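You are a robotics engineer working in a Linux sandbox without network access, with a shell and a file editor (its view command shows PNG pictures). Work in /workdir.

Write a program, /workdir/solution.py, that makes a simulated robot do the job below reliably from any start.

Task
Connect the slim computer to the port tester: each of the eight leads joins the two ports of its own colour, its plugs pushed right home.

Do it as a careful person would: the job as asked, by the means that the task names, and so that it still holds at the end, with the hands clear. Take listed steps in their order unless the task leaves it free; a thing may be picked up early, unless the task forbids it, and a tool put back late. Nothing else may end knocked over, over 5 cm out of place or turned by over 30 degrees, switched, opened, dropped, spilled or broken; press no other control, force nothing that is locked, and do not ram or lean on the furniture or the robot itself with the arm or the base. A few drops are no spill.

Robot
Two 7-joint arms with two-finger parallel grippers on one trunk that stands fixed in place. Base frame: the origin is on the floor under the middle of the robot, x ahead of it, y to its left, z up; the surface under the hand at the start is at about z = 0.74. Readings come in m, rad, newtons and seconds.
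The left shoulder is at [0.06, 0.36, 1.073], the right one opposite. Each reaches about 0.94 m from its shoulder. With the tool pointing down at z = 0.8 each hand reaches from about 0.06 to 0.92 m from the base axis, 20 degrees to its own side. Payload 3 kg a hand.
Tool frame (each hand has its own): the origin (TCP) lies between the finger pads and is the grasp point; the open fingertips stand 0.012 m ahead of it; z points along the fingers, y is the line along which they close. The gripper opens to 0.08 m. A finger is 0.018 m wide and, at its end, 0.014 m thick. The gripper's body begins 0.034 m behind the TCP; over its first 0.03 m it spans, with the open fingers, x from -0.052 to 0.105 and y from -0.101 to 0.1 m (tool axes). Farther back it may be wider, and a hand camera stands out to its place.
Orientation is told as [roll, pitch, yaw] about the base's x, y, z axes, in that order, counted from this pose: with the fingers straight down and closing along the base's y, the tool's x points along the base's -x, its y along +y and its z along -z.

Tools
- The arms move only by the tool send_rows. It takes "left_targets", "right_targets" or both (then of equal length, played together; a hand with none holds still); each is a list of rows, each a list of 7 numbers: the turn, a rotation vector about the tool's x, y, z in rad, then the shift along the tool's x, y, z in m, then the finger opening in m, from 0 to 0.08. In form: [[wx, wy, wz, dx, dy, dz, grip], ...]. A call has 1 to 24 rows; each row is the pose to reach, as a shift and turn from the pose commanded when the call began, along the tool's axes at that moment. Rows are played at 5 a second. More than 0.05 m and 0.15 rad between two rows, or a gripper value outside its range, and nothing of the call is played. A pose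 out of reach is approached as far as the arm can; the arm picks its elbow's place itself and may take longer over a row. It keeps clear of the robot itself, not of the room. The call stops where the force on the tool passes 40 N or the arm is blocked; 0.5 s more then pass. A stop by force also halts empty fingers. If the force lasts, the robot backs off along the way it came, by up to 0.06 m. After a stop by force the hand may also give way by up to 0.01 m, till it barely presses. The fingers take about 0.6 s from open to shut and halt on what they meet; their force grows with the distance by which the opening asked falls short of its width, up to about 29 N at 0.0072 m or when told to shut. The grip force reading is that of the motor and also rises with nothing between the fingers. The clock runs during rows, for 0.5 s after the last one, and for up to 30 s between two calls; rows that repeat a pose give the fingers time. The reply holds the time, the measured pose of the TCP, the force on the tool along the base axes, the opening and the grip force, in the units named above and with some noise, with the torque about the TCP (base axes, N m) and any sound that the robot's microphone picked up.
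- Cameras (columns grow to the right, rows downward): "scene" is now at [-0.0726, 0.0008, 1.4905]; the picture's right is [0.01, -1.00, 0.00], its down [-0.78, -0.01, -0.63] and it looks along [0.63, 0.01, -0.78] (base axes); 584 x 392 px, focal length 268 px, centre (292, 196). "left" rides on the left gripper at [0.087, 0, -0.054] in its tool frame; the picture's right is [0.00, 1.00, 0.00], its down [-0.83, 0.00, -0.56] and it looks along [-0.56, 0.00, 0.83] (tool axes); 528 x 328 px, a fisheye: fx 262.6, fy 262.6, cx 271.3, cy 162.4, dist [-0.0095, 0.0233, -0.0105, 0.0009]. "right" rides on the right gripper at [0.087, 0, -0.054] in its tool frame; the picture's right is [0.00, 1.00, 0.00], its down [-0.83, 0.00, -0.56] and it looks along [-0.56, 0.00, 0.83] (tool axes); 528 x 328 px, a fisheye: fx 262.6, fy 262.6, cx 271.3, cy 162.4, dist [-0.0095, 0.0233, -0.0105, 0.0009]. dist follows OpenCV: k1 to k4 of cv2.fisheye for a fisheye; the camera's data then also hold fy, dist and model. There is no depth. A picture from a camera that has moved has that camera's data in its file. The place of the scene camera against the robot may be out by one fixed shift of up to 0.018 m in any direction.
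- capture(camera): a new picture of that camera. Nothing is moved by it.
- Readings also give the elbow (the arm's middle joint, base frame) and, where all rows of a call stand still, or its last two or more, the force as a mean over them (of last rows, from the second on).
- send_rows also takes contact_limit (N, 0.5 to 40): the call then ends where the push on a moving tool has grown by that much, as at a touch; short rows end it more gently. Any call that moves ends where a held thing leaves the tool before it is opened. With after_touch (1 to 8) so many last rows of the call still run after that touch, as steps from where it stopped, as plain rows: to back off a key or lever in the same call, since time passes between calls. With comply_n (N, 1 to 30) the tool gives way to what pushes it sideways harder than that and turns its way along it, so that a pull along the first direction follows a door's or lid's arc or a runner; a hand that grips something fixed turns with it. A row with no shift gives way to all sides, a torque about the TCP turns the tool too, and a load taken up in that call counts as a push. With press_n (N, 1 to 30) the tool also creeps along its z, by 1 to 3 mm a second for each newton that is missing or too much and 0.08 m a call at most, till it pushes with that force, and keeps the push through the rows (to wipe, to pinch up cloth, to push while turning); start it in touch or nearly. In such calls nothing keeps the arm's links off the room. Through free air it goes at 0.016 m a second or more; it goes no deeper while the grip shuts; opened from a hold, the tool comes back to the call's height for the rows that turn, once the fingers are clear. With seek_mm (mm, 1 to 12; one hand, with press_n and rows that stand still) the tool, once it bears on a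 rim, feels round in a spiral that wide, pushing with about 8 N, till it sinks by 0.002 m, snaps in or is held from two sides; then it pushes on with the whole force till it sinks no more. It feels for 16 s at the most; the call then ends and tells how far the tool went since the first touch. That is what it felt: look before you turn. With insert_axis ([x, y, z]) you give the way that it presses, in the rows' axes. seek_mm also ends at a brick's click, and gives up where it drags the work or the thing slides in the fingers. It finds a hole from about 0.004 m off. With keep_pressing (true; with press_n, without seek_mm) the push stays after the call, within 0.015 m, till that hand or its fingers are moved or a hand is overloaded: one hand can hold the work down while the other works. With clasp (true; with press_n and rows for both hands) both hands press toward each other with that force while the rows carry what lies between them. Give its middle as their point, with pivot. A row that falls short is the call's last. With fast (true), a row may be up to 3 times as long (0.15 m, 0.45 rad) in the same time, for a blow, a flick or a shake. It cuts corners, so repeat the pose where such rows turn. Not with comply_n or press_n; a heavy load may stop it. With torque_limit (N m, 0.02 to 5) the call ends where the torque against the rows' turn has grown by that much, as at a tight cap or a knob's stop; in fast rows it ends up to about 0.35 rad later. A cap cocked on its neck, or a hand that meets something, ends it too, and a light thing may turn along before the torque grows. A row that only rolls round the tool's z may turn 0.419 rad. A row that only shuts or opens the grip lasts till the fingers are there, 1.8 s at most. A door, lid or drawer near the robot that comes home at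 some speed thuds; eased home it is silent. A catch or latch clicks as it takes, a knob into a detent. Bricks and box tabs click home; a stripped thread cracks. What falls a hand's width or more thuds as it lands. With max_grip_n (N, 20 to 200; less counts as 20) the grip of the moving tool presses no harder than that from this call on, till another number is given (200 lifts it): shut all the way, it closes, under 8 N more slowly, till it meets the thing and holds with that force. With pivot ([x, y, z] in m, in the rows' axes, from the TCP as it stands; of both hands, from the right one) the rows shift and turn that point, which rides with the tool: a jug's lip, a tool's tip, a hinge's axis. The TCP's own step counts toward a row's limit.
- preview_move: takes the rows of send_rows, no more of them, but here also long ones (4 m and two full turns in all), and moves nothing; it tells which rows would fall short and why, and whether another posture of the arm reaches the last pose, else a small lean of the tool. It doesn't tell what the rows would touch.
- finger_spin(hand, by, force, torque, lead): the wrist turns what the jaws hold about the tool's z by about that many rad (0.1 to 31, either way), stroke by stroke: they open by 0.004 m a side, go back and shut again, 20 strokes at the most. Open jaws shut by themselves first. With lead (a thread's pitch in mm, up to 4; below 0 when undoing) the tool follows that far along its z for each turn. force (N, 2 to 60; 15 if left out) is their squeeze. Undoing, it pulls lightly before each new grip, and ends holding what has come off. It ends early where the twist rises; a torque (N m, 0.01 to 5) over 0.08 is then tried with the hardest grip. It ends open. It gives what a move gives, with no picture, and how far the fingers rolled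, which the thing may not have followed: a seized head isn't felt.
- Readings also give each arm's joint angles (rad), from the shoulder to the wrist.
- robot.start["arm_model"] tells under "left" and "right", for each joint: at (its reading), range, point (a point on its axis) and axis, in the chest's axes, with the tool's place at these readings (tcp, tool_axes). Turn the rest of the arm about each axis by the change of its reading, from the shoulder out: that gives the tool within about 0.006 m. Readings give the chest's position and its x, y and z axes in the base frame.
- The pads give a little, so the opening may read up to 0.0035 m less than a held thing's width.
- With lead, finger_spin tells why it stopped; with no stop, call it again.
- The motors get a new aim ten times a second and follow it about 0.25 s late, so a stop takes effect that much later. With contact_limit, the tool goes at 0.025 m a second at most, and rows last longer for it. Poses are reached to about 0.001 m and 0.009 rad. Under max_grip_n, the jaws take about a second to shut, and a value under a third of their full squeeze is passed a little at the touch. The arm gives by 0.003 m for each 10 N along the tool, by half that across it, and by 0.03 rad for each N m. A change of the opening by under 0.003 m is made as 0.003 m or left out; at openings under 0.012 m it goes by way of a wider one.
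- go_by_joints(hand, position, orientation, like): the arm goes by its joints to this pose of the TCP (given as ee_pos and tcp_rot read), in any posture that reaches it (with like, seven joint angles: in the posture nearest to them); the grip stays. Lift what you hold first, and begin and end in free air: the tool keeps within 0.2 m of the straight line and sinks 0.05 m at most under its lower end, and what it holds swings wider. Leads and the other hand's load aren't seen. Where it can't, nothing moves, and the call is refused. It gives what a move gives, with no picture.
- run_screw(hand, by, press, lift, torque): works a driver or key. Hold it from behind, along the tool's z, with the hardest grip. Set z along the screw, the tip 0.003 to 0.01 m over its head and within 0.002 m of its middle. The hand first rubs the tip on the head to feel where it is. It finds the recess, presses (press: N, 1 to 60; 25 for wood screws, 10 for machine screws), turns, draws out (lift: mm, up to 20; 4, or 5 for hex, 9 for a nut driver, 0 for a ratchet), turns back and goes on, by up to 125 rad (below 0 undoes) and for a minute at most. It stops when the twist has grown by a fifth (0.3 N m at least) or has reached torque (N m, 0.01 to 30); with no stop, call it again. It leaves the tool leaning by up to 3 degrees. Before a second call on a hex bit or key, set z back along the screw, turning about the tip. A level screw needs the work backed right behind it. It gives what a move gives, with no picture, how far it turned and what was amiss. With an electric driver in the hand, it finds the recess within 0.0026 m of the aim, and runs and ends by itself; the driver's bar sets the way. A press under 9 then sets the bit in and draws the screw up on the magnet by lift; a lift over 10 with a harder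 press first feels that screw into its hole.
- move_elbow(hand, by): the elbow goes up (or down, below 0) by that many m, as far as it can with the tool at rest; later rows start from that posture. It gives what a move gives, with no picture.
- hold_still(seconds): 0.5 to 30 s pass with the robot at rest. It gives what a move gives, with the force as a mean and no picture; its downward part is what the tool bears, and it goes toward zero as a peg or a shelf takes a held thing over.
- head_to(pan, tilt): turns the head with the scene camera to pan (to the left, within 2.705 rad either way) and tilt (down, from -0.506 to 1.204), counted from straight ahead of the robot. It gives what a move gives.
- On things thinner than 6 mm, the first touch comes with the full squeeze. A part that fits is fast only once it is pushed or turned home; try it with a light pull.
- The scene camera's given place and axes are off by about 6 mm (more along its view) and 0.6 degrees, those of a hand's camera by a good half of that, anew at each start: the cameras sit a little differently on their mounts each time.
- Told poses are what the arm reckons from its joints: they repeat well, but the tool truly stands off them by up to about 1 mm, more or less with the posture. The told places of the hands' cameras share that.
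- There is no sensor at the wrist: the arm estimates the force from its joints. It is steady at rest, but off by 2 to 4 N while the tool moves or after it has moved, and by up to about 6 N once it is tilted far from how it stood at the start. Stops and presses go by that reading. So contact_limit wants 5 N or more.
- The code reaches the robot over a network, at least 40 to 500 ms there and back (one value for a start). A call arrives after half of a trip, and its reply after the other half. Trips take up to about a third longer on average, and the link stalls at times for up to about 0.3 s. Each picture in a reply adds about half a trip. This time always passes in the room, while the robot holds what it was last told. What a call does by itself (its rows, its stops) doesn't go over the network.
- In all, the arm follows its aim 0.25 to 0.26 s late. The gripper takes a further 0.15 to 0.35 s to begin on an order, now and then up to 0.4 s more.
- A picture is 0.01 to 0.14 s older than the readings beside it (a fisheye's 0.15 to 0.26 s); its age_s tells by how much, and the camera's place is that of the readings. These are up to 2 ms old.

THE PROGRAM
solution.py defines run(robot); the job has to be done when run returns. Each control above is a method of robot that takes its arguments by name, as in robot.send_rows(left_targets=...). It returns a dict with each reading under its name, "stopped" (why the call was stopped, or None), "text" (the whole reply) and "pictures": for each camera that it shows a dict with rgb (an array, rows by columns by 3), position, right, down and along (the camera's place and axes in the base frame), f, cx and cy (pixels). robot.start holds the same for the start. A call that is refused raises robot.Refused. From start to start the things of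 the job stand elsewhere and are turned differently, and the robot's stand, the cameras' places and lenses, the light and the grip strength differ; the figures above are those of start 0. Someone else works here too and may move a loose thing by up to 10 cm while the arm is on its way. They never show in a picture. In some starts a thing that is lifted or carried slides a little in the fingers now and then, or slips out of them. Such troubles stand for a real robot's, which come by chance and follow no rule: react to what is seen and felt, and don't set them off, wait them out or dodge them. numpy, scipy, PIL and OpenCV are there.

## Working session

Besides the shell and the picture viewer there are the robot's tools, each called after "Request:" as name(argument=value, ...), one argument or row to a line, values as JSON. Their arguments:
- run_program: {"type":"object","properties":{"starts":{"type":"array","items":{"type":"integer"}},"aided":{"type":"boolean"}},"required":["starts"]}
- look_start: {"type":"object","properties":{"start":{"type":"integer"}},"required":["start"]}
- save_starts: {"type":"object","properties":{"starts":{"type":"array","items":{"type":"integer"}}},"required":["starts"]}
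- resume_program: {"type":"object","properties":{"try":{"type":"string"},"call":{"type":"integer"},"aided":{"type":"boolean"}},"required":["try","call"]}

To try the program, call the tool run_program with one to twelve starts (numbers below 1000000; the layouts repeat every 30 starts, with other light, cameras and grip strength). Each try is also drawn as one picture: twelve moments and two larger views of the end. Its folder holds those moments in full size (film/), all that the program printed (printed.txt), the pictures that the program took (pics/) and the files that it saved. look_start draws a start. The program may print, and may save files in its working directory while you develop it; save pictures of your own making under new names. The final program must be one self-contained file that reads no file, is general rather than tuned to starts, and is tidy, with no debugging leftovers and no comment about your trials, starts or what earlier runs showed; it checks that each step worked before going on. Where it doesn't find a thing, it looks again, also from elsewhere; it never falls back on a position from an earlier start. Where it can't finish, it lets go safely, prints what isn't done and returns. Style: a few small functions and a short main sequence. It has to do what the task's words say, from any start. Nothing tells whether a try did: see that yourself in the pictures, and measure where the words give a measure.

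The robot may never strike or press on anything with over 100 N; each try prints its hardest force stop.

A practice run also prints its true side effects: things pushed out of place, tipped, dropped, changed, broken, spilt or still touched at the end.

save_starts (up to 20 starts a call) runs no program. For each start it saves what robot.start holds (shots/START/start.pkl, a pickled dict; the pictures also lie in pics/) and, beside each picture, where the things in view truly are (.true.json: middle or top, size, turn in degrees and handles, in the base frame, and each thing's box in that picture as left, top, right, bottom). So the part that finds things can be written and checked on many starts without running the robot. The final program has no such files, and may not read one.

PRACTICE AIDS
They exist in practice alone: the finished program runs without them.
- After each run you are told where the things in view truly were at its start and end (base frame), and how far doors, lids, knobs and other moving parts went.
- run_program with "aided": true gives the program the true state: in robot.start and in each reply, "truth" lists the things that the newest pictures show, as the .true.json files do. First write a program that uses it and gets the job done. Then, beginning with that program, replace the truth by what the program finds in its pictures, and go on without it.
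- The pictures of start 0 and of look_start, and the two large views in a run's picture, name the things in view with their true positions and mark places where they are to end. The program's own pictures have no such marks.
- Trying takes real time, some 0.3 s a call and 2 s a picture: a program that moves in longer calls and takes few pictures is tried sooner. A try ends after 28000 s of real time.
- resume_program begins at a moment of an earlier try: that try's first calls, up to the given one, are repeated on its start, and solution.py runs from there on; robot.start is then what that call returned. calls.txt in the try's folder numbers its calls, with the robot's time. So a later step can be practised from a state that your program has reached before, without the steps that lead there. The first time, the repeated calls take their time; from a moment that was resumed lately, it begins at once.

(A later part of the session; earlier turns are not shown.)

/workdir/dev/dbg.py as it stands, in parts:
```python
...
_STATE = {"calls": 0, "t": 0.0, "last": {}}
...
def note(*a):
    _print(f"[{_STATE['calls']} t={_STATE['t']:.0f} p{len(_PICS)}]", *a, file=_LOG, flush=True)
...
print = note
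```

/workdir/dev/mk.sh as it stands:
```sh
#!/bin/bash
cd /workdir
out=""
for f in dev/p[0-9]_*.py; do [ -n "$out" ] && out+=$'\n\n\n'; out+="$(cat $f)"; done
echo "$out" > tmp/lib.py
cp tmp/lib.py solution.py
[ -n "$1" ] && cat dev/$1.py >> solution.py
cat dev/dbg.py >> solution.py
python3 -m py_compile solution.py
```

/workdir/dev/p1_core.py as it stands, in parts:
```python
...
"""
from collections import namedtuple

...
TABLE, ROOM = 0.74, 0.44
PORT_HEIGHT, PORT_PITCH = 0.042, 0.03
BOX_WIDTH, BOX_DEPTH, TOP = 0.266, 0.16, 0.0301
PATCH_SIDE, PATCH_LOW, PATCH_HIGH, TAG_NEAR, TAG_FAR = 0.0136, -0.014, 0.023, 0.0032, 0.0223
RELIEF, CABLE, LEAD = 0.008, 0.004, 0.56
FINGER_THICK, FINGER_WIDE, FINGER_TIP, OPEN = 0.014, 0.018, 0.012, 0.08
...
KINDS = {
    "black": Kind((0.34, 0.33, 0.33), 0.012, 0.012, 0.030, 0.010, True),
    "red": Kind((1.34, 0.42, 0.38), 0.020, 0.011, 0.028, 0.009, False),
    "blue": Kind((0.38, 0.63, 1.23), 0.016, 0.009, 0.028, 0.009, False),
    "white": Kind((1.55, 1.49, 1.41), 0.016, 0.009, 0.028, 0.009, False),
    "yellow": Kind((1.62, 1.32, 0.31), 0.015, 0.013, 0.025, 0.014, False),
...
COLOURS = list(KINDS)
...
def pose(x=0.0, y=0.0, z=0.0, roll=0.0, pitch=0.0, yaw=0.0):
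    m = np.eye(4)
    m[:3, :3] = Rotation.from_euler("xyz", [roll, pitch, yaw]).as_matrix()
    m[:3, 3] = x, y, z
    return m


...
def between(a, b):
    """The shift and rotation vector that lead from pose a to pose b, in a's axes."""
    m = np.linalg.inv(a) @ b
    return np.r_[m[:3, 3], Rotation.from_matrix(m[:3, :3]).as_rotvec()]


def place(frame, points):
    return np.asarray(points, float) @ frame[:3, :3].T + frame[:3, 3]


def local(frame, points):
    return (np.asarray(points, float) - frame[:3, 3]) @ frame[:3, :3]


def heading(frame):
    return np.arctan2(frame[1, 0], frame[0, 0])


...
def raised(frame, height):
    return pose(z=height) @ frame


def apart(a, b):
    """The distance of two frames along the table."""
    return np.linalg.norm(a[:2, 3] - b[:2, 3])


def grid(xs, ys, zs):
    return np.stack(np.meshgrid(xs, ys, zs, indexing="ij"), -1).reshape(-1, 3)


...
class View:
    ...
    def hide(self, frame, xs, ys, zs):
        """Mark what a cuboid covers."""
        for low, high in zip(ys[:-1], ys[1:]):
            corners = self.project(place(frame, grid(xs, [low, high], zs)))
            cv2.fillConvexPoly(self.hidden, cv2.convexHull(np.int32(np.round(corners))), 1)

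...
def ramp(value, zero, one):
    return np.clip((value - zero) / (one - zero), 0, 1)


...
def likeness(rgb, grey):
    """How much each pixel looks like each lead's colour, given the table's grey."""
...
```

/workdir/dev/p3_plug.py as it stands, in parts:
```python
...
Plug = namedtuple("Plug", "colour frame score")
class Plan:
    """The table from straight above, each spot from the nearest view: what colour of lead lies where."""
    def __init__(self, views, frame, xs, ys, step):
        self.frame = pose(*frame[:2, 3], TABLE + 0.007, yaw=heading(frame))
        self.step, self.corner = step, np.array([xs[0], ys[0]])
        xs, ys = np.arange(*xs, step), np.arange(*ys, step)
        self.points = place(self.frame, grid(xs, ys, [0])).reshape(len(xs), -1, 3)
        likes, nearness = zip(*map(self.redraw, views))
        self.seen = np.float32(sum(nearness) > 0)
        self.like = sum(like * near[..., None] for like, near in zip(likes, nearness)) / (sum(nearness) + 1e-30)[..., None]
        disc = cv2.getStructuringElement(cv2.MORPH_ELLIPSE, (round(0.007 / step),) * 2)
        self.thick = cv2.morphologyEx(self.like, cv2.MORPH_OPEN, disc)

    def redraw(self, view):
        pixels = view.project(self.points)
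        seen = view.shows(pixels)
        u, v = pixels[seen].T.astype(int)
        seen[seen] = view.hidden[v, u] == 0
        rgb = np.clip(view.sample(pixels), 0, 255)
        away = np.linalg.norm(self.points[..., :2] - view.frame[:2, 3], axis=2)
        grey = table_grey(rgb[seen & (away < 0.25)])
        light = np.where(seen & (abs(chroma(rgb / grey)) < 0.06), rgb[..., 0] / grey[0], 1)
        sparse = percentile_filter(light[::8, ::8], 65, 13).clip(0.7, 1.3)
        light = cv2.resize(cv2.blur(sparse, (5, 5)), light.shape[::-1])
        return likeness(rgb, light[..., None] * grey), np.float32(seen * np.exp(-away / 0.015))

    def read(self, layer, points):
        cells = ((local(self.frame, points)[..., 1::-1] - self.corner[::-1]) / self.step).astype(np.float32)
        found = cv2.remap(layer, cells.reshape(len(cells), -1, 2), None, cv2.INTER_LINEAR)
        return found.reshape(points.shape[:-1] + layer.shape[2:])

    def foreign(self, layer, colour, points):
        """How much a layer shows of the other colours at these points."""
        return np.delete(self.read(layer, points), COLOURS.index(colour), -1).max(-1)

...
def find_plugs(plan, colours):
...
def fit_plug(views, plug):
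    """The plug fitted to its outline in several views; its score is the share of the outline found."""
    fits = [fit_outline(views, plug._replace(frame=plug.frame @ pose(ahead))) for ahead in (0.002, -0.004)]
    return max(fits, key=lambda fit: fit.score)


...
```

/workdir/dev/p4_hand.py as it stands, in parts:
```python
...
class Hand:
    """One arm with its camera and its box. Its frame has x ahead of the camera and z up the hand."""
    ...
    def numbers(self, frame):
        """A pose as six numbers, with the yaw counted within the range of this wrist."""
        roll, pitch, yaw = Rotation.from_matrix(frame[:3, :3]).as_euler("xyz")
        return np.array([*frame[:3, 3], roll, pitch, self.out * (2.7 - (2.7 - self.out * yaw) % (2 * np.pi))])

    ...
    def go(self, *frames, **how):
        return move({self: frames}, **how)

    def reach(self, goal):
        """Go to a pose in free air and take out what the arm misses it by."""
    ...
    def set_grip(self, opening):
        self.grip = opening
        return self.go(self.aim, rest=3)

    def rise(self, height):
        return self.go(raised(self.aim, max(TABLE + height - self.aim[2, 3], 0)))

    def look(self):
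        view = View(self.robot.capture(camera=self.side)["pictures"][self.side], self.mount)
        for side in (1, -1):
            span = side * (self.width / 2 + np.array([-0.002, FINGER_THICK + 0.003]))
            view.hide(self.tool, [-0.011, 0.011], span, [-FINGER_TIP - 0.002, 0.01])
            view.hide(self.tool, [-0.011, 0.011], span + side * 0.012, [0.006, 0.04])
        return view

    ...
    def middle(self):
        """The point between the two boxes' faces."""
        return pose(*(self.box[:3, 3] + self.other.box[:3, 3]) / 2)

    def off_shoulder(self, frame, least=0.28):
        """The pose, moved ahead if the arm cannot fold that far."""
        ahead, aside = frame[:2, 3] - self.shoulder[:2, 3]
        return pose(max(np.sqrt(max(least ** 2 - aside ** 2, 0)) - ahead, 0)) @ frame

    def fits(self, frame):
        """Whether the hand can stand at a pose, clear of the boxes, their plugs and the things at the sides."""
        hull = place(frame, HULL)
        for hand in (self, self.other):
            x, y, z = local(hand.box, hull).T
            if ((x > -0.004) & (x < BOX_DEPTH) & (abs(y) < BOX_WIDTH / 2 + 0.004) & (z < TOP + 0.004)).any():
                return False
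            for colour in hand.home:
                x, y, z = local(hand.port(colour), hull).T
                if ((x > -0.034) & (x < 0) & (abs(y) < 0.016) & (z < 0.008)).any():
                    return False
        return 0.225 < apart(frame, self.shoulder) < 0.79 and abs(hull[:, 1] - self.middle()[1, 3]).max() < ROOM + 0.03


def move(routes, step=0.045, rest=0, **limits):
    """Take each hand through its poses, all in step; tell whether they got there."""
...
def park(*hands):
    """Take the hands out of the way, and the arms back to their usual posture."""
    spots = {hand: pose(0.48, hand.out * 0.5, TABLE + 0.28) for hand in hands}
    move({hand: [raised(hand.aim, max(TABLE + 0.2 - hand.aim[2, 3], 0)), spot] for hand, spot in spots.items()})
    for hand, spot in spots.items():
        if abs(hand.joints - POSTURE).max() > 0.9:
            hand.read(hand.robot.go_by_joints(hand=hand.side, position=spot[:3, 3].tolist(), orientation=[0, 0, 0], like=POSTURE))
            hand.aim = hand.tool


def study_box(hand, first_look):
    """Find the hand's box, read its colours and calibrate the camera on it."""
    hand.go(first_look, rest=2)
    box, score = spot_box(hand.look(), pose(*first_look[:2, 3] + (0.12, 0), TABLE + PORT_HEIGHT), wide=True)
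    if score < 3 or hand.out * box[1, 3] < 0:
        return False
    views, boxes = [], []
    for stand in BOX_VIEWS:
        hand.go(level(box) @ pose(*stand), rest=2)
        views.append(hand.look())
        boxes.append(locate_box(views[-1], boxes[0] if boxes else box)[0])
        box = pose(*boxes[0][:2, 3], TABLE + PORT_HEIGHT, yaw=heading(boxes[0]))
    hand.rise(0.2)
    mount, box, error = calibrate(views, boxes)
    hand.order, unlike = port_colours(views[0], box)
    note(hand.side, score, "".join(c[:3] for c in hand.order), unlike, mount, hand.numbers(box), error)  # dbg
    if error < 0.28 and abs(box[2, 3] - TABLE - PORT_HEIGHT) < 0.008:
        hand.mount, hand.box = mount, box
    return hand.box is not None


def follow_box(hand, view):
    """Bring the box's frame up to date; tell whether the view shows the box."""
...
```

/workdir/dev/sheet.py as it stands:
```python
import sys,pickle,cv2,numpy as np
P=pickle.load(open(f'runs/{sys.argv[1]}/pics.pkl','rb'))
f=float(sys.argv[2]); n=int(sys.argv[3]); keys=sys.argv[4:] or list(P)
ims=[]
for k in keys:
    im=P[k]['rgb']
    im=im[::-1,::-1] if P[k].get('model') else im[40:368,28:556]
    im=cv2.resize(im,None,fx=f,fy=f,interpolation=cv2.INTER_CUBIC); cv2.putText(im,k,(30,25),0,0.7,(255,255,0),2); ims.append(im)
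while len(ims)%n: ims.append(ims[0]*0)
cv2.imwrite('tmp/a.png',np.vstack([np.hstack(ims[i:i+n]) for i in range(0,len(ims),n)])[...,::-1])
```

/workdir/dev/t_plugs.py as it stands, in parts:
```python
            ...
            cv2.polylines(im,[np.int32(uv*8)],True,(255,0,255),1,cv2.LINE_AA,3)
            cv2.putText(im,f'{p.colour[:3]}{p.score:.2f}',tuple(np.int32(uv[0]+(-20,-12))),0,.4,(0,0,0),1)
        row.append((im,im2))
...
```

```bash
cd /workdir; git init -q . 2>/dev/null; python3 - <<'E'
import re
p='dev/p4_hand.py'; s=open(p).read()
s=s.replace('''        """The point between the two boxes' faces."""
        return pose(*(self.box[:3, 3] + self.other.box[:3, 3]) / 2)''','''        """The frame on the table between the two boxes' faces."""
        return pose(*(self.box[:2, 3] + self.other.box[:2, 3]) / 2, TABLE, yaw=(heading(self.box) + heading(self.other.box)) / 2)''')
s=s.replace("abs(hull[:, 1] - self.middle()[1, 3]).max() < ROOM + 0.03","abs(local(self.middle(), hull)[:, 1]).max() < ROOM + 0.04")
s=s.replace('''    def rise(self, height):
        return self.go(raised(self.aim, max(TABLE + height - self.aim[2, 3], 0)))
''','''    def above(self, height):
        """The present pose, at least so high over the table."""
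        return raised(self.aim, max(TABLE + height - self.aim[2, 3], 0))
''')
s=s.replace("[raised(hand.aim, max(TABLE + 0.2 - hand.aim[2, 3], 0)), spot]","[hand.above(0.2), spot]")
s=s.replace("hand.rise(0.2)","hand.go(hand.above(0.2))")
open(p,'w').write(s)
E
cat > dev/p5_look.py <<'E'
# ---------------------------------------------------------------- looking at the table

def table_plan(hand, views, frame, xs, ys, step):
    """A plan of the table and the plugs on it, leaving out the boxes and what is plugged into them."""
    for view in views:
        for owner in (hand, hand.other):
            view.hide(owner.box, [-0.002, BOX_DEPTH], np.linspace(-0.5, 0.5, 5) * BOX_WIDTH, [0.003 - PORT_HEIGHT, TOP])
            for colour in owner.home:
                view.hide(owner.port(colour), [-0.04, 0], np.array([-0.5, 0.5]) * (KINDS[colour].width + 0.003), [-0.007, 0.007])
    plan = Plan(views, frame, xs, ys, step)
    plugs = sorted(find_plugs(plan, COLOURS), key=lambda plug: -plug.score)
    plugs = [plug for plug in plugs if abs(local(hand.middle(), plug.frame[:3, 3])[1]) < ROOM + 0.02]
    for plug in plugs:
        plan.mark(plug)
    dump_plan(plan, plugs)  # dbg
    return plan, plugs


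def survey(hands):
    """Look over the whole table with both hands."""
    views = []
    for back in (0.19, 0.03):
        spots = {hand: hand.middle() @ pose(-back, hand.out * 0.25, 0.17, pitch=0.35) for hand in hands}
        for hand in hands:
            hand.grip = OPEN
        move({hand: [hand.above(0.15), spot] for hand, spot in spots.items()}, rest=2)
        views += [hand.look() for hand in hands]
    for hand, view in zip(hands, views[2:]):
        follow_box(hand, view)
    return table_plan(hands[0], views, hands[0].middle(), (-0.37, 0.1), (-ROOM - 0.05, ROOM + 0.05), 0.001)


def examine(hand, plug):
    """Look at a plug from close by, from two sides: its exact pose and a plan of what lies round it."""
    spot, views = pose(*plug.frame[:2, 3], TABLE + 0.1, yaw=heading(plug.frame)), []
    for side in (-1, 1):
        hand.go(hand.off_shoulder(spot @ pose(0.03, side * 0.04, pitch=0.3)), rest=2)
        views.append(hand.look())
    plan, plugs = table_plan(hand, views, spot, (-0.13, 0.06), (-0.08, 0.08), 0.0007)
    for seen in plugs:
        if seen.colour == plug.colour and apart(seen.frame, spot) < 0.04:
            return settled(fit_plug(views, seen)), plan
    return None, plan


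def settled(plug):
    """The plug, laid flat on the table if it was seen to lie nearly so."""
    kind = KINDS[plug.colour]
    ends = place(plug.frame, [(0, 0, 0), (-kind.body, 0, 0)])[:, 2] - TABLE - kind.height / 2
    note("fit", plug.colour, round(plug.score, 2), plug.frame[:3, 3], Rotation.from_matrix(plug.frame[:3, :3]).as_euler("xyz"), np.round(ends * 1000, 1))  # dbg
    if ends.max() > 0.0022:
        return plug
    return plug._replace(frame=pose(*plug.frame[:2, 3], TABLE + kind.height / 2, yaw=heading(plug.frame)))
E
rm dev/p5_work.py
python3 - <<'E'
p='/workdir/dev/p3_plug.py'; s=open(p).read()
s=s.replace('''        likes, nearness = zip(*map(self.redraw, views))
''','''        self.rgb = np.zeros(self.points.shape, np.float32); self.sum = 1e-30  # dbg
        likes, nearness = zip(*map(self.redraw, views))
''')
s=s.replace('''        return likeness(rgb, light''','''        w = (seen * np.exp(-away / 0.015))[..., None]; self.rgb = self.rgb + w * rgb; self.sum = self.sum + w  # dbg
        return likeness(rgb, light''')
s=s.replace('''    def read(self, layer, points):
        cells = ((local(self.frame, points)[..., 1::-1] - self.corner[::-1]) / self.step).astype(np.float32)
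''','''    def cells(self, points):
        return ((local(self.frame, points)[..., 1::-1] - self.corner[::-1]) / self.step).astype(np.float32)

    def mark(self, plug):
        """Enter a plug's metal tip, which has no colour of its own, among the thick things."""
        kind, outline = KINDS[plug.colour], np.zeros(self.seen.shape, np.uint8)
        corners = place(plug.frame, grid([-0.005, kind.tip], np.array([-0.5, 0.5]) * (kind.width - 0.004), [0]))
        cv2.fillConvexPoly(outline, cv2.convexHull(np.int32(self.cells(corners))), 1)
        self.thick[outline > 0, COLOURS.index(plug.colour)] = 1

    def read(self, layer, points):
        cells = self.cells(points)
''')
open(p,'w').write(s)
E
cat > dev/p6_handle.py <<'E'
# ---------------------------------------------------------------- handling a plug

Grasp = namedtuple("Grasp", "frame back width crowd")


def grasp_at(plan, plug, back, pitch=0.0):
    """The grasp so far behind a plug's shoulder, and how crowded it is where the fingers come down."""
    kind = KINDS[plug.colour]
    width = kind.width if back < kind.body + FINGER_WIDE / 2 else RELIEF_WIDTH
    centre = place(plug.frame, (-back, 0, 0))
    frame = pose(*centre[:2], centre[2] - kind.height / 2 + FINGER_TIP + 0.0015, yaw=heading(plug.frame))
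    beside = width / 2 + np.linspace(0.002, FINGER_THICK + 0.005, 12)
    under = place(frame, grid(np.linspace(-0.011, 0.011, 12), np.r_[-beside, beside], [0]))
    plugs, cables = (np.sort(plan.foreign(layer, plug.colour, under))[-6:].mean() for layer in (plan.thick, plan.like))
    frame = raised(frame, FINGER_WIDE / 2 * np.sin(pitch) - FINGER_TIP * (1 - np.cos(pitch))) @ pose(pitch=pitch)
    return Grasp(frame, back, width, 2 * ramp(plugs, 0.25, 0.6) + ramp(cables, 0.25, 0.6))


def depths_to_hold(hand, colour):
    """Where the fingers may hold a plug so that they pass the plugs beside its port; the best first."""
    kind, slot = KINDS[colour], hand.order.index(colour)
    beside = [KINDS[other] for other in hand.home if abs(hand.order.index(other) - slot) == 1]
    if any(PORT_PITCH - (kind.width + other.width) / 2 < FINGER_THICK + 0.0008 for other in beside):
        return [kind.body + FINGER_WIDE / 2 + 0.002]
    return [kind.body + shift for shift in (-0.005, -0.009, -0.001, -0.012, 0.002)]


def seize(hand, plug, grasp):
    """Take a plug off the table; tell whether the fingers hold it."""
    kind, at = KINDS[plug.colour], grasp.frame
    hand.grip = grasp.width + 0.007
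    hand.go(hand.above(0.09), raised(at, 0.075))
    if not hand.reach(raised(at, 0.016)):
        return False
    hand.go(at, step=0.003, rest=1, contact_limit=9)
    miss = between(at, hand.tool)
    note("down", np.round(miss * 1000, 1), hand.force)  # dbg
    if np.linalg.norm(miss[:3]) > 0.003:
        return False
    frame = plug.frame
    if grasp.width == RELIEF_WIDTH:
        hand.set_grip(RELIEF_WIDTH + 0.003)
        hand.go(hand.aim @ pose(0.0035), step=0.002, rest=1)
        frame = frame @ pose(kind.body + FINGER_WIDE / 2 + local(frame, hand.tool[:3, 3])[0])
    hand.set_grip(0)
    x, _, z, roll, pitch, _ = hand.numbers(np.linalg.inv(hand.tool) @ frame)
    hand.held = Plug(plug.colour, pose(x, 0, z, roll * (grasp.width == RELIEF_WIDTH), pitch), grasp.width)
    note("took", hand.side, plug.colour, hand.width, np.array([x, z, roll, pitch]), hand.force)  # dbg
    hand.look()  # dbg
    return holds(hand) and hand.go(raised(hand.aim, 0.02), step=0.008) and holds(hand)


def holds(hand):
    return hand.held is not None and -0.002 < hand.width - hand.held.score < 0.0008


def carrying(hand, frame):
    """The hand's pose that puts the held plug at a frame."""
    return frame @ np.linalg.inv(hand.held.frame)


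def let_go(hand):
    hand.set_grip(max(hand.width + 0.006, 0.012))
    hand.held = None
    hand.go(raised(hand.aim, 0.02), step=0.008)
    hand.go(hand.above(0.12))


def put_down(hand, spot):
    at = carrying(hand, raised(spot, KINDS[hand.held.colour].height / 2 + 0.001))
    hand.go(hand.above(0.1), raised(at, 0.08), raised(at, 0.02), step=0.03)
    hand.go(at, step=0.004, contact_limit=8)
    let_go(hand)


def free_spot(plan, colour, spots):
    """The one of these frames on the table where a plug has most room round it."""
    def room(layer, enough):
        taken = (np.delete(layer, COLOURS.index(colour), -1).max(-1) > 0.4) | (plan.seen == 0)
        distance = cv2.distanceTransform(np.uint8(~taken), cv2.DIST_L2, 3) * plan.step
        return plan.read(distance, np.array([place(spot, grid([-0.04, -0.02, 0], [0], [0])) for spot in spots])).min(1).clip(0, enough)

    return spots[np.argmax(room(plan.like, 0.04) + room(plan.thick, 0.05))]


def spots_for(hand, sides):
    """Frames on the table, at these distances to the hand's side, where it can take a plug that points outward."""
    spots = [hand.middle() @ pose(-back, hand.out * side, yaw=hand.out * np.pi / 2) for side in sides for back in np.arange(0.14, 0.295, 0.005)]
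    return [spot for spot in spots if hand.fits(spot @ pose(-0.025, 0.015 * hand.out, 0.013)) and hand.fits(spot @ pose(-0.025, -0.015 * hand.out, 0.013))]


def lay_afresh(hand, plan):
    """Lift the held lead off the table and lay it down end for end, well clear of the boxes."""
    colour, middle = hand.held.colour, hand.middle()
    tail = free_spot(plan, colour, spots_for(hand, [0.38, 0.36, 0.34]))
    heads = [spot for spot in spots_for(hand.other, [0.22, 0.2, 0.18, 0.16, 0.14]) if apart(spot, tail) < LEAD + 0.03 and hand.fits(raised(spot, 0.013))]
    head = free_spot(plan, colour, heads)
    note("relay", colour, hand.numbers(np.linalg.inv(middle) @ tail), hand.numbers(np.linalg.inv(middle) @ head))  # dbg
    side = local(middle, hand.tool[:3, 3])[1]
    outward = hand.out * np.pi / 2
    hand.go(middle @ pose(-0.19, side, 0.05, yaw=outward), step=0.01, contact_limit=20)
    note("pulled", hand.force); snap_scene(hand)  # dbg
    route = [(-0.2, hand.out * 0.22, 0.3), (-0.22, hand.out * 0.08, 0.52), (-0.22, hand.out * 0.1, 0.64)]
    for at in route:
        hand.go(leaning(middle @ pose(*at, yaw=outward)), step=0.025, contact_limit=None)
        snap_scene(hand)  # dbg
    over = pose(*tail[:3, 3], yaw=heading(head))
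    hand.go(leaning(over @ pose(0.08, 0, 0.64)), step=0.02, rest=10)
    snap_scene(hand)  # dbg
    for ahead, height in ((0.09, 0.58), (0.15, 0.53), (0.3, 0.38)):
        hand.go(leaning(over @ pose(ahead, 0, height)), step=0.015)
        snap_scene(hand)  # dbg
    put_down(hand, head)


def leaning(frame):
    """The pose with the hand leaning toward the robot, the more the farther out it is."""
    lean = np.clip(2.5 * (frame[0, 3] - 0.48), 0, 0.4) * ramp(frame[2, 3], TABLE + 0.3, TABLE + 0.55)
    return pose(*frame[:3, 3], pitch=-lean) @ pose(yaw=heading(frame))


def push(hand, home, limit):
    """Push the held plug straight in, step by step; tell how far it is from home."""
    axis, idle, tip = home[:3, 0] * 0 + hand.box[:3, 0], hand.force, KINDS[hand.held.colour].tip
    depth, trim = (hand.aim - home)[:3, 3] @ axis, np.zeros(3)
    for _ in range(16):
        force, miss = (idle - hand.force) @ axis, (hand.tool - home)[:3, 3]
        note("   push", np.round(depth * 1000, 1), np.round(miss @ hand.box[:3, :3] * 1000, 1), np.round(hand.force @ hand.box[:3, :3], 1), hand.width)  # dbg
        at_rim = miss @ axis < 0.0015 - tip and "snap" not in hand.heard
        if force > (11 if at_rim else 14 if "snap" in hand.heard else limit - 1.5) or miss @ axis > 0.005:
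            break
        step = min((limit - force) / 2800, 0.002)
        depth, trim = depth + step, np.clip(trim - 0.3 * (miss - (miss @ axis) * axis), -0.001, 0.001)
        if not hand.go(raised(pose(*depth * axis + trim) @ home, SAG * max(force + 1400 * step, 0)), rest=1):
            break
    return (hand.tool - home)[:3, 3] @ axis


def plug_in(hand):
    """Put the held plug into its port and let go of it; tell whether it snapped home."""
    colour = hand.held.colour
    tip = KINDS[colour].tip
    hand.go(hand.above(0.11), raised(carrying(hand, hand.port(colour) @ pose(-0.025)), 0.065), step=0.03, rest=2)
    if not holds(hand) or not follow_box(hand, hand.look()):
        return False
    hand.heard = ""
    hand.go(carrying(hand, hand.port(colour) @ pose(-tip - 0.008)), step=0.015)
    for offset in ((0, 0), (0, 0.0012), (0, -0.0012), (0.001, 0), (-0.001, 0)):
        port = hand.port(colour) @ pose(0, *offset)
        if not hand.reach(carrying(hand, port @ pose(-tip - 0.002))) or not holds(hand):
            break
        depth = push(hand, carrying(hand, port), 21)
        hand.go(hand.tool, rest=1)
        note("pushed", hand.side, colour, offset, depth, hand.heard)  # dbg
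        if "snap" in hand.heard:
            hand.set_grip(max(hand.width + 0.0031, 0.012))
            hand.held = None
            hand.go(hand.aim @ pose(-0.014), step=0.004)
            hand.go(raised(hand.aim, 0.065), step=0.015, rest=2)
            hand.look()  # dbg
            return True
    hand.go(carrying(hand, hand.port(colour) @ pose(-tip - 0.012)), step=0.005)
    return False
E
sed -i 's/^RELIEF, CABLE, LEAD = 0.008, 0.004, 0.56/RELIEF_WIDTH, CABLE, LEAD, SAG = 0.006, 0.004, 0.56, 1.1e-4/' dev/p1_core.py
sed -i 's/, contact_limit=None)/)/' dev/p6_handle.py
cat > dev/p7_main.py <<'E'
# ---------------------------------------------------------------- the job

Job = namedtuple("Job", "cost hand plug relay")


def loose_ends(hands, plugs):
    """For each colour, the plugs seen that still have to go in, each with its hand."""
    ends = {}
    for colour in COLOURS:
        free = [hand for hand in hands if colour not in hand.home]
        seen = [plug for plug in plugs if plug.colour == colour and plug.score > 1][:len(free)]
        seen.sort(key=lambda plug: -plug.frame[1, 3])
        if len(seen) < len(free) and seen and local(hands[0].middle(), seen[0].frame[:3, 3])[1] < 0:
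            free = free[::-1]
        ends[colour] = list(zip(free, seen))
    return ends


def best_grasp(hand, plan, plug, to_move=False):
    """The least crowded grasp that the hand has room for: to plug it in, or only to move it."""
    options = [(back, 0) for back in depths_to_hold(hand, plug.colour)]
    if to_move:
        options = [(back, pitch) for pitch in (0, 0.25, 0.5) for back in (0.018, 0.012, 0.024, 0.006)]
    grasps = [grasp_at(plan, plug, *option) for option in options]
    grasps = [(grasp.crowd + 0.03 * rank, grasp) for rank, grasp in enumerate(grasps) if hand.fits(grasp.frame)]
    return min(grasps, key=lambda pair: pair[0])[1] if grasps else None


def next_job(hands, plan, plugs, tries):
    jobs = []
    for colour, ends in loose_ends(hands, plugs).items():
        grasps = [best_grasp(hand, plan, plug) for hand, plug in ends]
        relay = None in grasps and all(colour not in hand.home for hand in hands)
        for (hand, plug), grasp in zip(ends, grasps):
            grasp = best_grasp(hand, plan, plug, True) if relay else grasp
            back, side, _ = local(hand.middle(), plug.frame[:3, 3])
            note("  end", colour, hand.side, round(plug.score, 2), np.round([back, side, heading(plug.frame)], 3), grasp and round(grasp.crowd, 2), "relay" * relay)  # dbg
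            if grasp:
                jobs.append(Job(grasp.crowd + 1.5 * tries[colour, hand] - 4 * abs(side) - 5 * relay, hand, plug, relay))
    return min(jobs, key=lambda job: job.cost, default=None)


def do_job(job, plan):
    hand, colour = job.hand, job.plug.colour
    park(hand.other)
    plug, near = examine(hand, job.plug)
    grasp = plug and best_grasp(hand, near, plug, job.relay)
    note("grasp", grasp and grasp[1:])  # dbg
    if not grasp:
        return
    if not seize(hand, plug, grasp):
        let_go(hand)
    elif job.relay:
        lay_afresh(hand, plan)
    elif plug_in(hand):
        hand.home.add(colour)
    elif holds(hand):
        put_down(hand, free_spot(plan, colour, spots_for(hand, [0.3, 0.27, 0.24])))
    else:
        let_go(hand)


def find_boxes(hands):
    park(*hands)
    for hand in hands:
        looks = [pose(x, hand.out * y, TABLE + 0.26) for x, y in ((0.55, 0.16), (0.62, 0.1), (0.48, 0.22), (0.66, 0.2))]
        found = any(study_box(hand, look) for look in looks)
        park(hand)
        if not found:
            return False
    return True


def run(robot):
    hands = left, right = Hand(robot, "left"), Hand(robot, "right")
    left.other, right.other = right, left
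    tries = Counter()
    if not resumed(hands) and not find_boxes(hands):
        return
    for _ in range(LIMIT):
        plan, plugs = survey(hands)
        job = next_job(hands, plan, plugs, tries)
        if job is None:
            break
        note("JOB", job.hand.side, job.plug.colour, "relay" * job.relay, round(job.cost, 2))  # dbg
        tries[job.plug.colour, job.hand] += 1
        do_job(job, plan)
        job.hand.go(job.hand.above(0.15)); checkpoint(hands)  # dbg
    park(*hands)
    for hand in hands:
        missing = [colour for colour in COLOURS if colour not in hand.home]
        if missing:
            print(f"Not plugged in on the {hand.side}:", ", ".join(missing))
E
sed -i 's/^from collections import namedtuple/from collections import Counter, namedtuple/' dev/p1_core.py
cat >> dev/dbg.py <<'E'
def dump_plan(plan, plugs):
    im = np.uint8(np.clip(plan.rgb / plan.sum, 0, 255)).copy()
    tints = np.array([k.tint for k in KINDS.values()]); tints[0] = (0, 1.4, 1.4)
    im2 = np.uint8(np.clip(plan.like @ tints * 170, 0, 255))
    im = np.ascontiguousarray(im[::-1, ::-1]); im2 = np.ascontiguousarray(im2[::-1, ::-1])
    for p in plugs:
        kd = KINDS[p.colour]
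        uv = np.array(im.shape[1::-1]) - 1 - plan.cells(place(p.frame, [(0, kd.width / 2, 0), (-kd.body, kd.width / 2, 0), (-kd.body, -kd.width / 2, 0), (0, -kd.width / 2, 0), (kd.tip, 0, 0)]))
        cv2.polylines(im2, [np.int32(uv * 8)], True, (255, 255, 255), 1, cv2.LINE_AA, 3)
        cv2.putText(im2, f"{p.colour[:3]}{p.score:.2f}", tuple(np.int32(uv[0] + (-20, -12))), 0, .4, (255, 255, 255), 1)
    tag = "s" if plan.step > 0.0009 else "e"
    cv2.imwrite(f"{tag}{len(_PICS):03d}.jpg", np.hstack([im, im2])[..., ::-1], [1, 92])
def snap_scene(hand):
    if SCENES: hand.robot.capture(camera="scene")
def checkpoint(hands):
    note("CHECKPOINT", _STATE["calls"], [(h.mount.round(6).tolist(), h.numbers(h.box).round(6).tolist(), h.order, sorted(h.home)) for h in hands])
def resumed(hands):
    if not RESUME: return False
    for h, (m, b, o, home) in zip(hands, RESUME):
        h.mount, h.box, h.order, h.home = np.array(m), pose(*b), o, set(home)
    return True
E
cat > dev/e7.py <<'E'


LIMIT, SCENES, RESUME = 6, True, None
E
dev/mk.sh e7; grep -n "RELIEF\b" solution.py
```

```text
(no output)
```

Request:
run_program(
  starts=[60],
)

```text
start 60: the program ran to its end; ended at 428 s after 271 calls; force stops 0; side effects: none; picture: runs/016_start60/film.png
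truly, at the start (base frame, m): black test lead middle [0.322, 0.001, 0.742]; black test plug middle [0.313, 0.305, 0.746], turned 2.0 degrees; black test plug middle [0.331, -0.302, 0.746], turned -178.0 degrees; red test lead middle [0.451, 0.037, 0.744]; red test plug middle [0.428, 0.338, 0.745], turned 5.0 degrees; red test plug middle [0.49, -0.262, 0.746], turned -165.0 degrees; blue test lead middle [0.522, 0.017, 0.742]; blue test plug middle [0.509, 0.319, 0.744], turned 3.0 degrees; blue test plug middle [0.536, -0.285, 0.744], turned -177.0 degrees; white test lead middle [0.349, 0.093, 0.742]; white test plug middle [0.346, 0.395, 0.744], turned 1.0 degrees; white test plug middle [0.352, -0.21, 0.744], turned -179.0 degrees; yellow test lead middle [0.463, -0.037, 0.743]; yellow test plug middle [0.453, 0.265, 0.746], turned 3.0 degrees; yellow test plug middle [0.471, -0.339, 0.746], turned -177.0 degrees; green test lead middle [0.572, 0.007, 0.742]
truly, at the end (base frame, m): black test lead middle [0.323, 0.002, 0.742]; black test plug middle [0.312, 0.305, 0.746], turned 3.0 degrees; black test plug middle [0.354, -0.297, 0.746], turned -166.0 degrees; red test lead middle [0.291, 0.143, 0.742]; red test plug middle [0.331, -0.134, 0.749], turned -174.0 degrees; red test plug middle [0.397, 0.272, 0.756], turned -162.0 degrees; blue test lead middle [0.346, 0.169, 0.748]; blue test plug middle [0.464, 0.39, 0.748], turned 60.0 degrees; blue test plug middle [0.43, -0.065, 0.748], turned -86.0 degrees; white test lead middle [0.349, 0.093, 0.742]; white test plug middle [0.346, 0.395, 0.744], turned 0.0 degrees; white test plug middle [0.351, -0.21, 0.744], turned -177.0 degrees; yellow test lead middle [0.29, 0.161, 0.731]; yellow test plug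 middle [0.441, 0.27, 0.746], turned -87.0 degrees; yellow test plug middle [0.433, 0.016, 0.747], turned -113.0 degrees; green test lead middle [0.375, -0.051, 0.747]
```

```bash
cd /workdir; cut -c1-200 runs/016_start60/log.txt | grep -v "  end" | head -120; ls runs/016_start60
```

```text
[20 t=27 p8] left 5.715039 blaredbluwhiyelgrepinora 1.1128815724628167 [ 0.0007  0.0016  0.0012 -0.0022  0.0047 -0.0008] [ 0.6159  0.1833  0.7807 -0.0008  0.0041 -0.0517] 0.2742428583939899
[39 t=54 p16] right 5.5306854 blublayelredpinwhioragre 0.5400433531369062 [ 0.0009 -0.0018 -0.0003 -0.0047  0.0069 -0.0066] [ 0.6086 -0.1237  0.782   0.0002  0.0025 -0.1075] 0.24047687678874924
[46 t=62 p20] box left 192 [-0.1  0.3 -0.9  2.4 -2.8  1.2]
[46 t=62 p20] box right 183 [-0.3 -0.2 -0.1 -0.9 -1.   0.3]
[46 t=62 p20] JOB right blue relay -6.33
[51 t=70 p22] fit blue 0.89 [ 0.5359 -0.2988  0.7436] [-0.0008  0.0071 -1.5271] [-0.9 -0.7]
[51 t=70 p22] grasp (0.018, 0.016, np.float32(0.0))
[54 t=76 p22] down [-0.5 -0.4  0.6  2.2  3.  -0.9] [-0.1 -0.4  2. ]
[55 t=77 p22] took right blue 0.0151 [ 0.0207 -0.0067 -0.0023 -0.253 ] [ 0.1 -0.2  1.7]
[57 t=79 p23] relay blue [-0.21   -0.38    0.      0.      0.     -1.5708] [-0.205   0.14    0.      0.      0.      1.5708]
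[58 t=85 p23] pulled [ 0.2 -0.8  0.1]
[80 t=118 p31] CHECKPOINT 80 [([0.000733, 0.001638, 0.001202, -0.002215, 0.00468, -0.000765], [0.61579, 0.183562, 0.779801, 0.001556, 0.001275, -0.050487], ['black', 'red', 'blue', 'white', 'yellow', 
[86 t=125 p35] box left 203 [ 0.5 -0.   0.1  0.2 -1.9  0.6]
[86 t=125 p35] box right 196 [ 0.1  0.1  0.3  0.8 -1.2  0.5]
[86 t=125 p35] JOB right green relay -6.36
[91 t=133 p37] fit green 0.86 [ 0.5672 -0.3096  0.743 ] [-0.      0.0023 -1.599 ] [-2. -2.]
[91 t=133 p37] grasp (0.012, 0.01, np.float32(0.0))
[94 t=139 p37] down [-0.5 -0.6  0.9 -2.   6.  -0. ] [-0.8 -0.8  1. ]
[95 t=140 p37] took right green 0.0088 [ 0.0148 -0.008   0.0021 -0.256 ] [-0.9 -0.8  1.2]
[97 t=142 p38] relay green [-0.21   -0.34    0.      0.      0.     -1.5708] [-0.285   0.14    0.      0.      0.      1.5708]
[98 t=149 p38] pulled [ 0.5 -0.8 -0.8]
[120 t=182 p46] CHECKPOINT 120 [([0.000733, 0.001638, 0.001202, -0.002215, 0.00468, -0.000765], [0.616328, 0.183516, 0.779888, 0.001748, -0.000627, -0.049936], ['black', 'red', 'blue', 'white', 'yello
[126 t=189 p50] box left 202 [ 0.  -0.4  0.  -0.6 -0.9 -0.6]
[126 t=189 p50] box right 206 [ 0.3  0.   0.1 -0.   0.3 -0.6]
[126 t=189 p50] JOB left blue relay -4.3
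[131 t=199 p52] fit blue 0.88 [0.4191 0.1879 0.7444] [-0.0485  0.1173  1.3929] [-0.1  3.2]
[131 t=199 p52] grasp (0.018, 0.016, np.float32(1.0))
[135 t=206 p52] down [-0.2  0.5  1.   4.   2.   0.1] [-0.7  0.9  4.3]
[136 t=207 p52] took left blue 0.0153 [ 0.018  -0.0116 -0.0505  0.1173] [0.7 0.9 3.8]
[138 t=209 p53] relay blue [-0.14    0.38    0.      0.      0.      1.5708] [-0.175  -0.14    0.      0.      0.     -1.5708]
[139 t=210 p53] pulled [-0.8  0.5 -0.9]
[161 t=243 p61] CHECKPOINT 161 [([0.000733, 0.001638, 0.001202, -0.002215, 0.00468, -0.000765], [0.616342, 0.183138, 0.779897, 0.001167, -0.001553, -0.050556], ['black', 'red', 'blue', 'white', 'yello
[167 t=251 p65] box left 206 [-0.2  0.6 -0.1  0.9 -0.5  0.6]
[167 t=251 p65] box right 194 [-0.3  0.1 -0.5 -0.8  0.4  0.2]
[167 t=251 p65] JOB left red relay -6.22
[172 t=261 p67] fit red 0.9 [0.4262 0.3527 0.7441] [-0.0327  0.0189  1.6563] [-1.4 -0.9]
[172 t=261 p67] grasp (0.018, 0.02, np.float32(0.0))
[175 t=267 p67] down [ 0.3  0.3  0.1 -2.  -2.  -1.3] [-0.8  1.2 -0.5]
[176 t=270 p67] took left red 0.0192 [ 0.0175 -0.0081  0.002   0.002 ] [-0.8  1.3 -0.3]
[178 t=271 p68] relay red [-0.235   0.38    0.      0.      0.      1.5708] [-0.265  -0.2     0.      0.      0.     -1.5708]
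[179 t=273 p68] pulled [-0.2 -0.3 -1.3]
[201 t=306 p76] CHECKPOINT 201 [([0.000733, 0.001638, 0.001202, -0.002215, 0.00468, -0.000765], [0.616181, 0.183708, 0.779749, 0.002086, -0.002061, -0.049947], ['black', 'red', 'blue', 'white', 'yello
[207 t=313 p80] box left 195 [-0.3  0.3  0.2 -0.1 -1.1 -0.2]
[207 t=313 p80] box right 200 [-0.1 -0.5  0.2 -0.8 -0.5 -0.9]
[207 t=313 p80] JOB left orange relay -6.33
[212 t=322 p82] fit orange 0.87 [0.5572 0.3711 0.7429] [0.     0.0008 1.4157] [-2.1 -2.1]
[212 t=322 p82] grasp (0.006, 0.01, np.float32(0.0))
[216 t=329 p82] down [-0.4 -0.1  0.   2.   4.  -1.7] [-0.3  0.9  0.5]
[217 t=331 p82] took left orange 0.0088 [ 0.0066 -0.0085 -0.002  -0.004 ] [-0.3  0.9  0.5]
[219 t=332 p83] relay orange [-0.24    0.36    0.      0.      0.      1.5708] [-0.22   -0.22    0.      0.      0.     -1.5708]
[220 t=337 p83] pulled [-0.6  2.  -0.4]
[242 t=370 p91] CHECKPOINT 242 [([0.000733, 0.001638, 0.001202, -0.002215, 0.00468, -0.000765], [0.615898, 0.184004, 0.779907, 0.001938, -0.003185, -0.05013], ['black', 'red', 'blue', 'white', 'yellow
[248 t=378 p95] box left 192 [ 0.8 -0.2  0.7  0.3 -0.2  0.4]
[248 t=378 p95] box right 178 [0.2 0.4 0.1 1.3 0.1 0.2]
[248 t=378 p95] JOB right pink  -1.73
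[254 t=392 p97] fit pink 0.86 [ 0.4242 -0.3885  0.7427] [ 0.0001 -0.0025 -1.5057] [-2.3 -2.3]
[254 t=392 p97] grasp (0.020999999999999998, 0.01, np.float32(0.0))
[258 t=399 p97] down [-0.3  1.1  0.2 -0.   2.   1.7] [-1.5  0.4  1.3]
[259 t=401 p97] took right pink 0.0088 [ 0.0213 -0.0087  0.002  -0.002 ] [-1.6  0.3  1.3]
[263 t=406 p99] box right 150 [ 0.1 30.1 -0.1 -0.2 -3.9  0.6]
[265 t=412 p99]    reply: stopped in row 6 (right hand): the force on the tool changed by as much as was asked; the commanded pose now lies on the row's line, as far along as the tool got
[269 t=419 p99] CHECKPOINT 269 [([0.000733, 0.001638, 0.001202, -0.002215, 0.00468, -0.000765], [0.616733, 0.183806, 0.780585, 0.002218, -0.00336, -0.049743], ['black', 'red', 'blue', 'white', 'yellow
[271 t=428 p99] Not plugged in on the left: black, red, blue, white, yellow, green, pink, orange
[271 t=428 p99] Not plugged in on the right: black, red, blue, white, yellow, green, pink, orange
calls.txt
e022.jpg
e037.jpg
e052.jpg
e067.jpg
e082.jpg
e097.jpg
film
film.png
log.txt
pics
pics.pkl
printed.txt
s020.jpg
s035.jpg
s050.jpg
s065.jpg
s080.jpg
s095.jpg
solution.py
```

```bash
cd /workdir; cat > dev/plans.py <<'E'
import sys,cv2,numpy as np,glob
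d=f'runs/{sys.argv[1]}'; kind=sys.argv[2]; f=float(sys.argv[3]); n=int(sys.argv[4]); keys=sys.argv[5:]
half = kind.endswith('h'); kind=kind[0]
fs=[f'{d}/{kind}{int(k):03d}.jpg' for k in keys] or sorted(glob.glob(f'{d}/{kind}[0-9]*.jpg'))
ims=[]
for p in fs:
    im=cv2.imread(p)
    if half: im=im[:,:im.shape[1]//2]
    im=cv2.resize(im,None,fx=f,fy=f,interpolation=cv2.INTER_AREA if f<1 else cv2.INTER_CUBIC); cv2.putText(im,p.split('/')[-1][:-4],(5,20),0,.6,(0,255,255),2); ims.append(im)
h=max(i.shape[0] for i in ims); w=max(i.shape[1] for i in ims)
ims=[cv2.copyMakeBorder(i,0,h-i.shape[0],0,w-i.shape[1],0) for i in ims]
while len(ims)%n: ims.append(ims[0]*0)
cv2.imwrite('tmp/a.png',np.vstack([np.hstack(ims[i:i+n]) for i in range(0,len(ims),n)]))
E
python3 dev/plans.py 016_start60 sh 0.9 2; cp tmp/a.png tmp/b.png; python3 dev/sheet.py 016_start60 0.9 4 23 24 25 26 27 28 29 30 53 54 55 56 57 58 59 60
```

```text
(no output)
```

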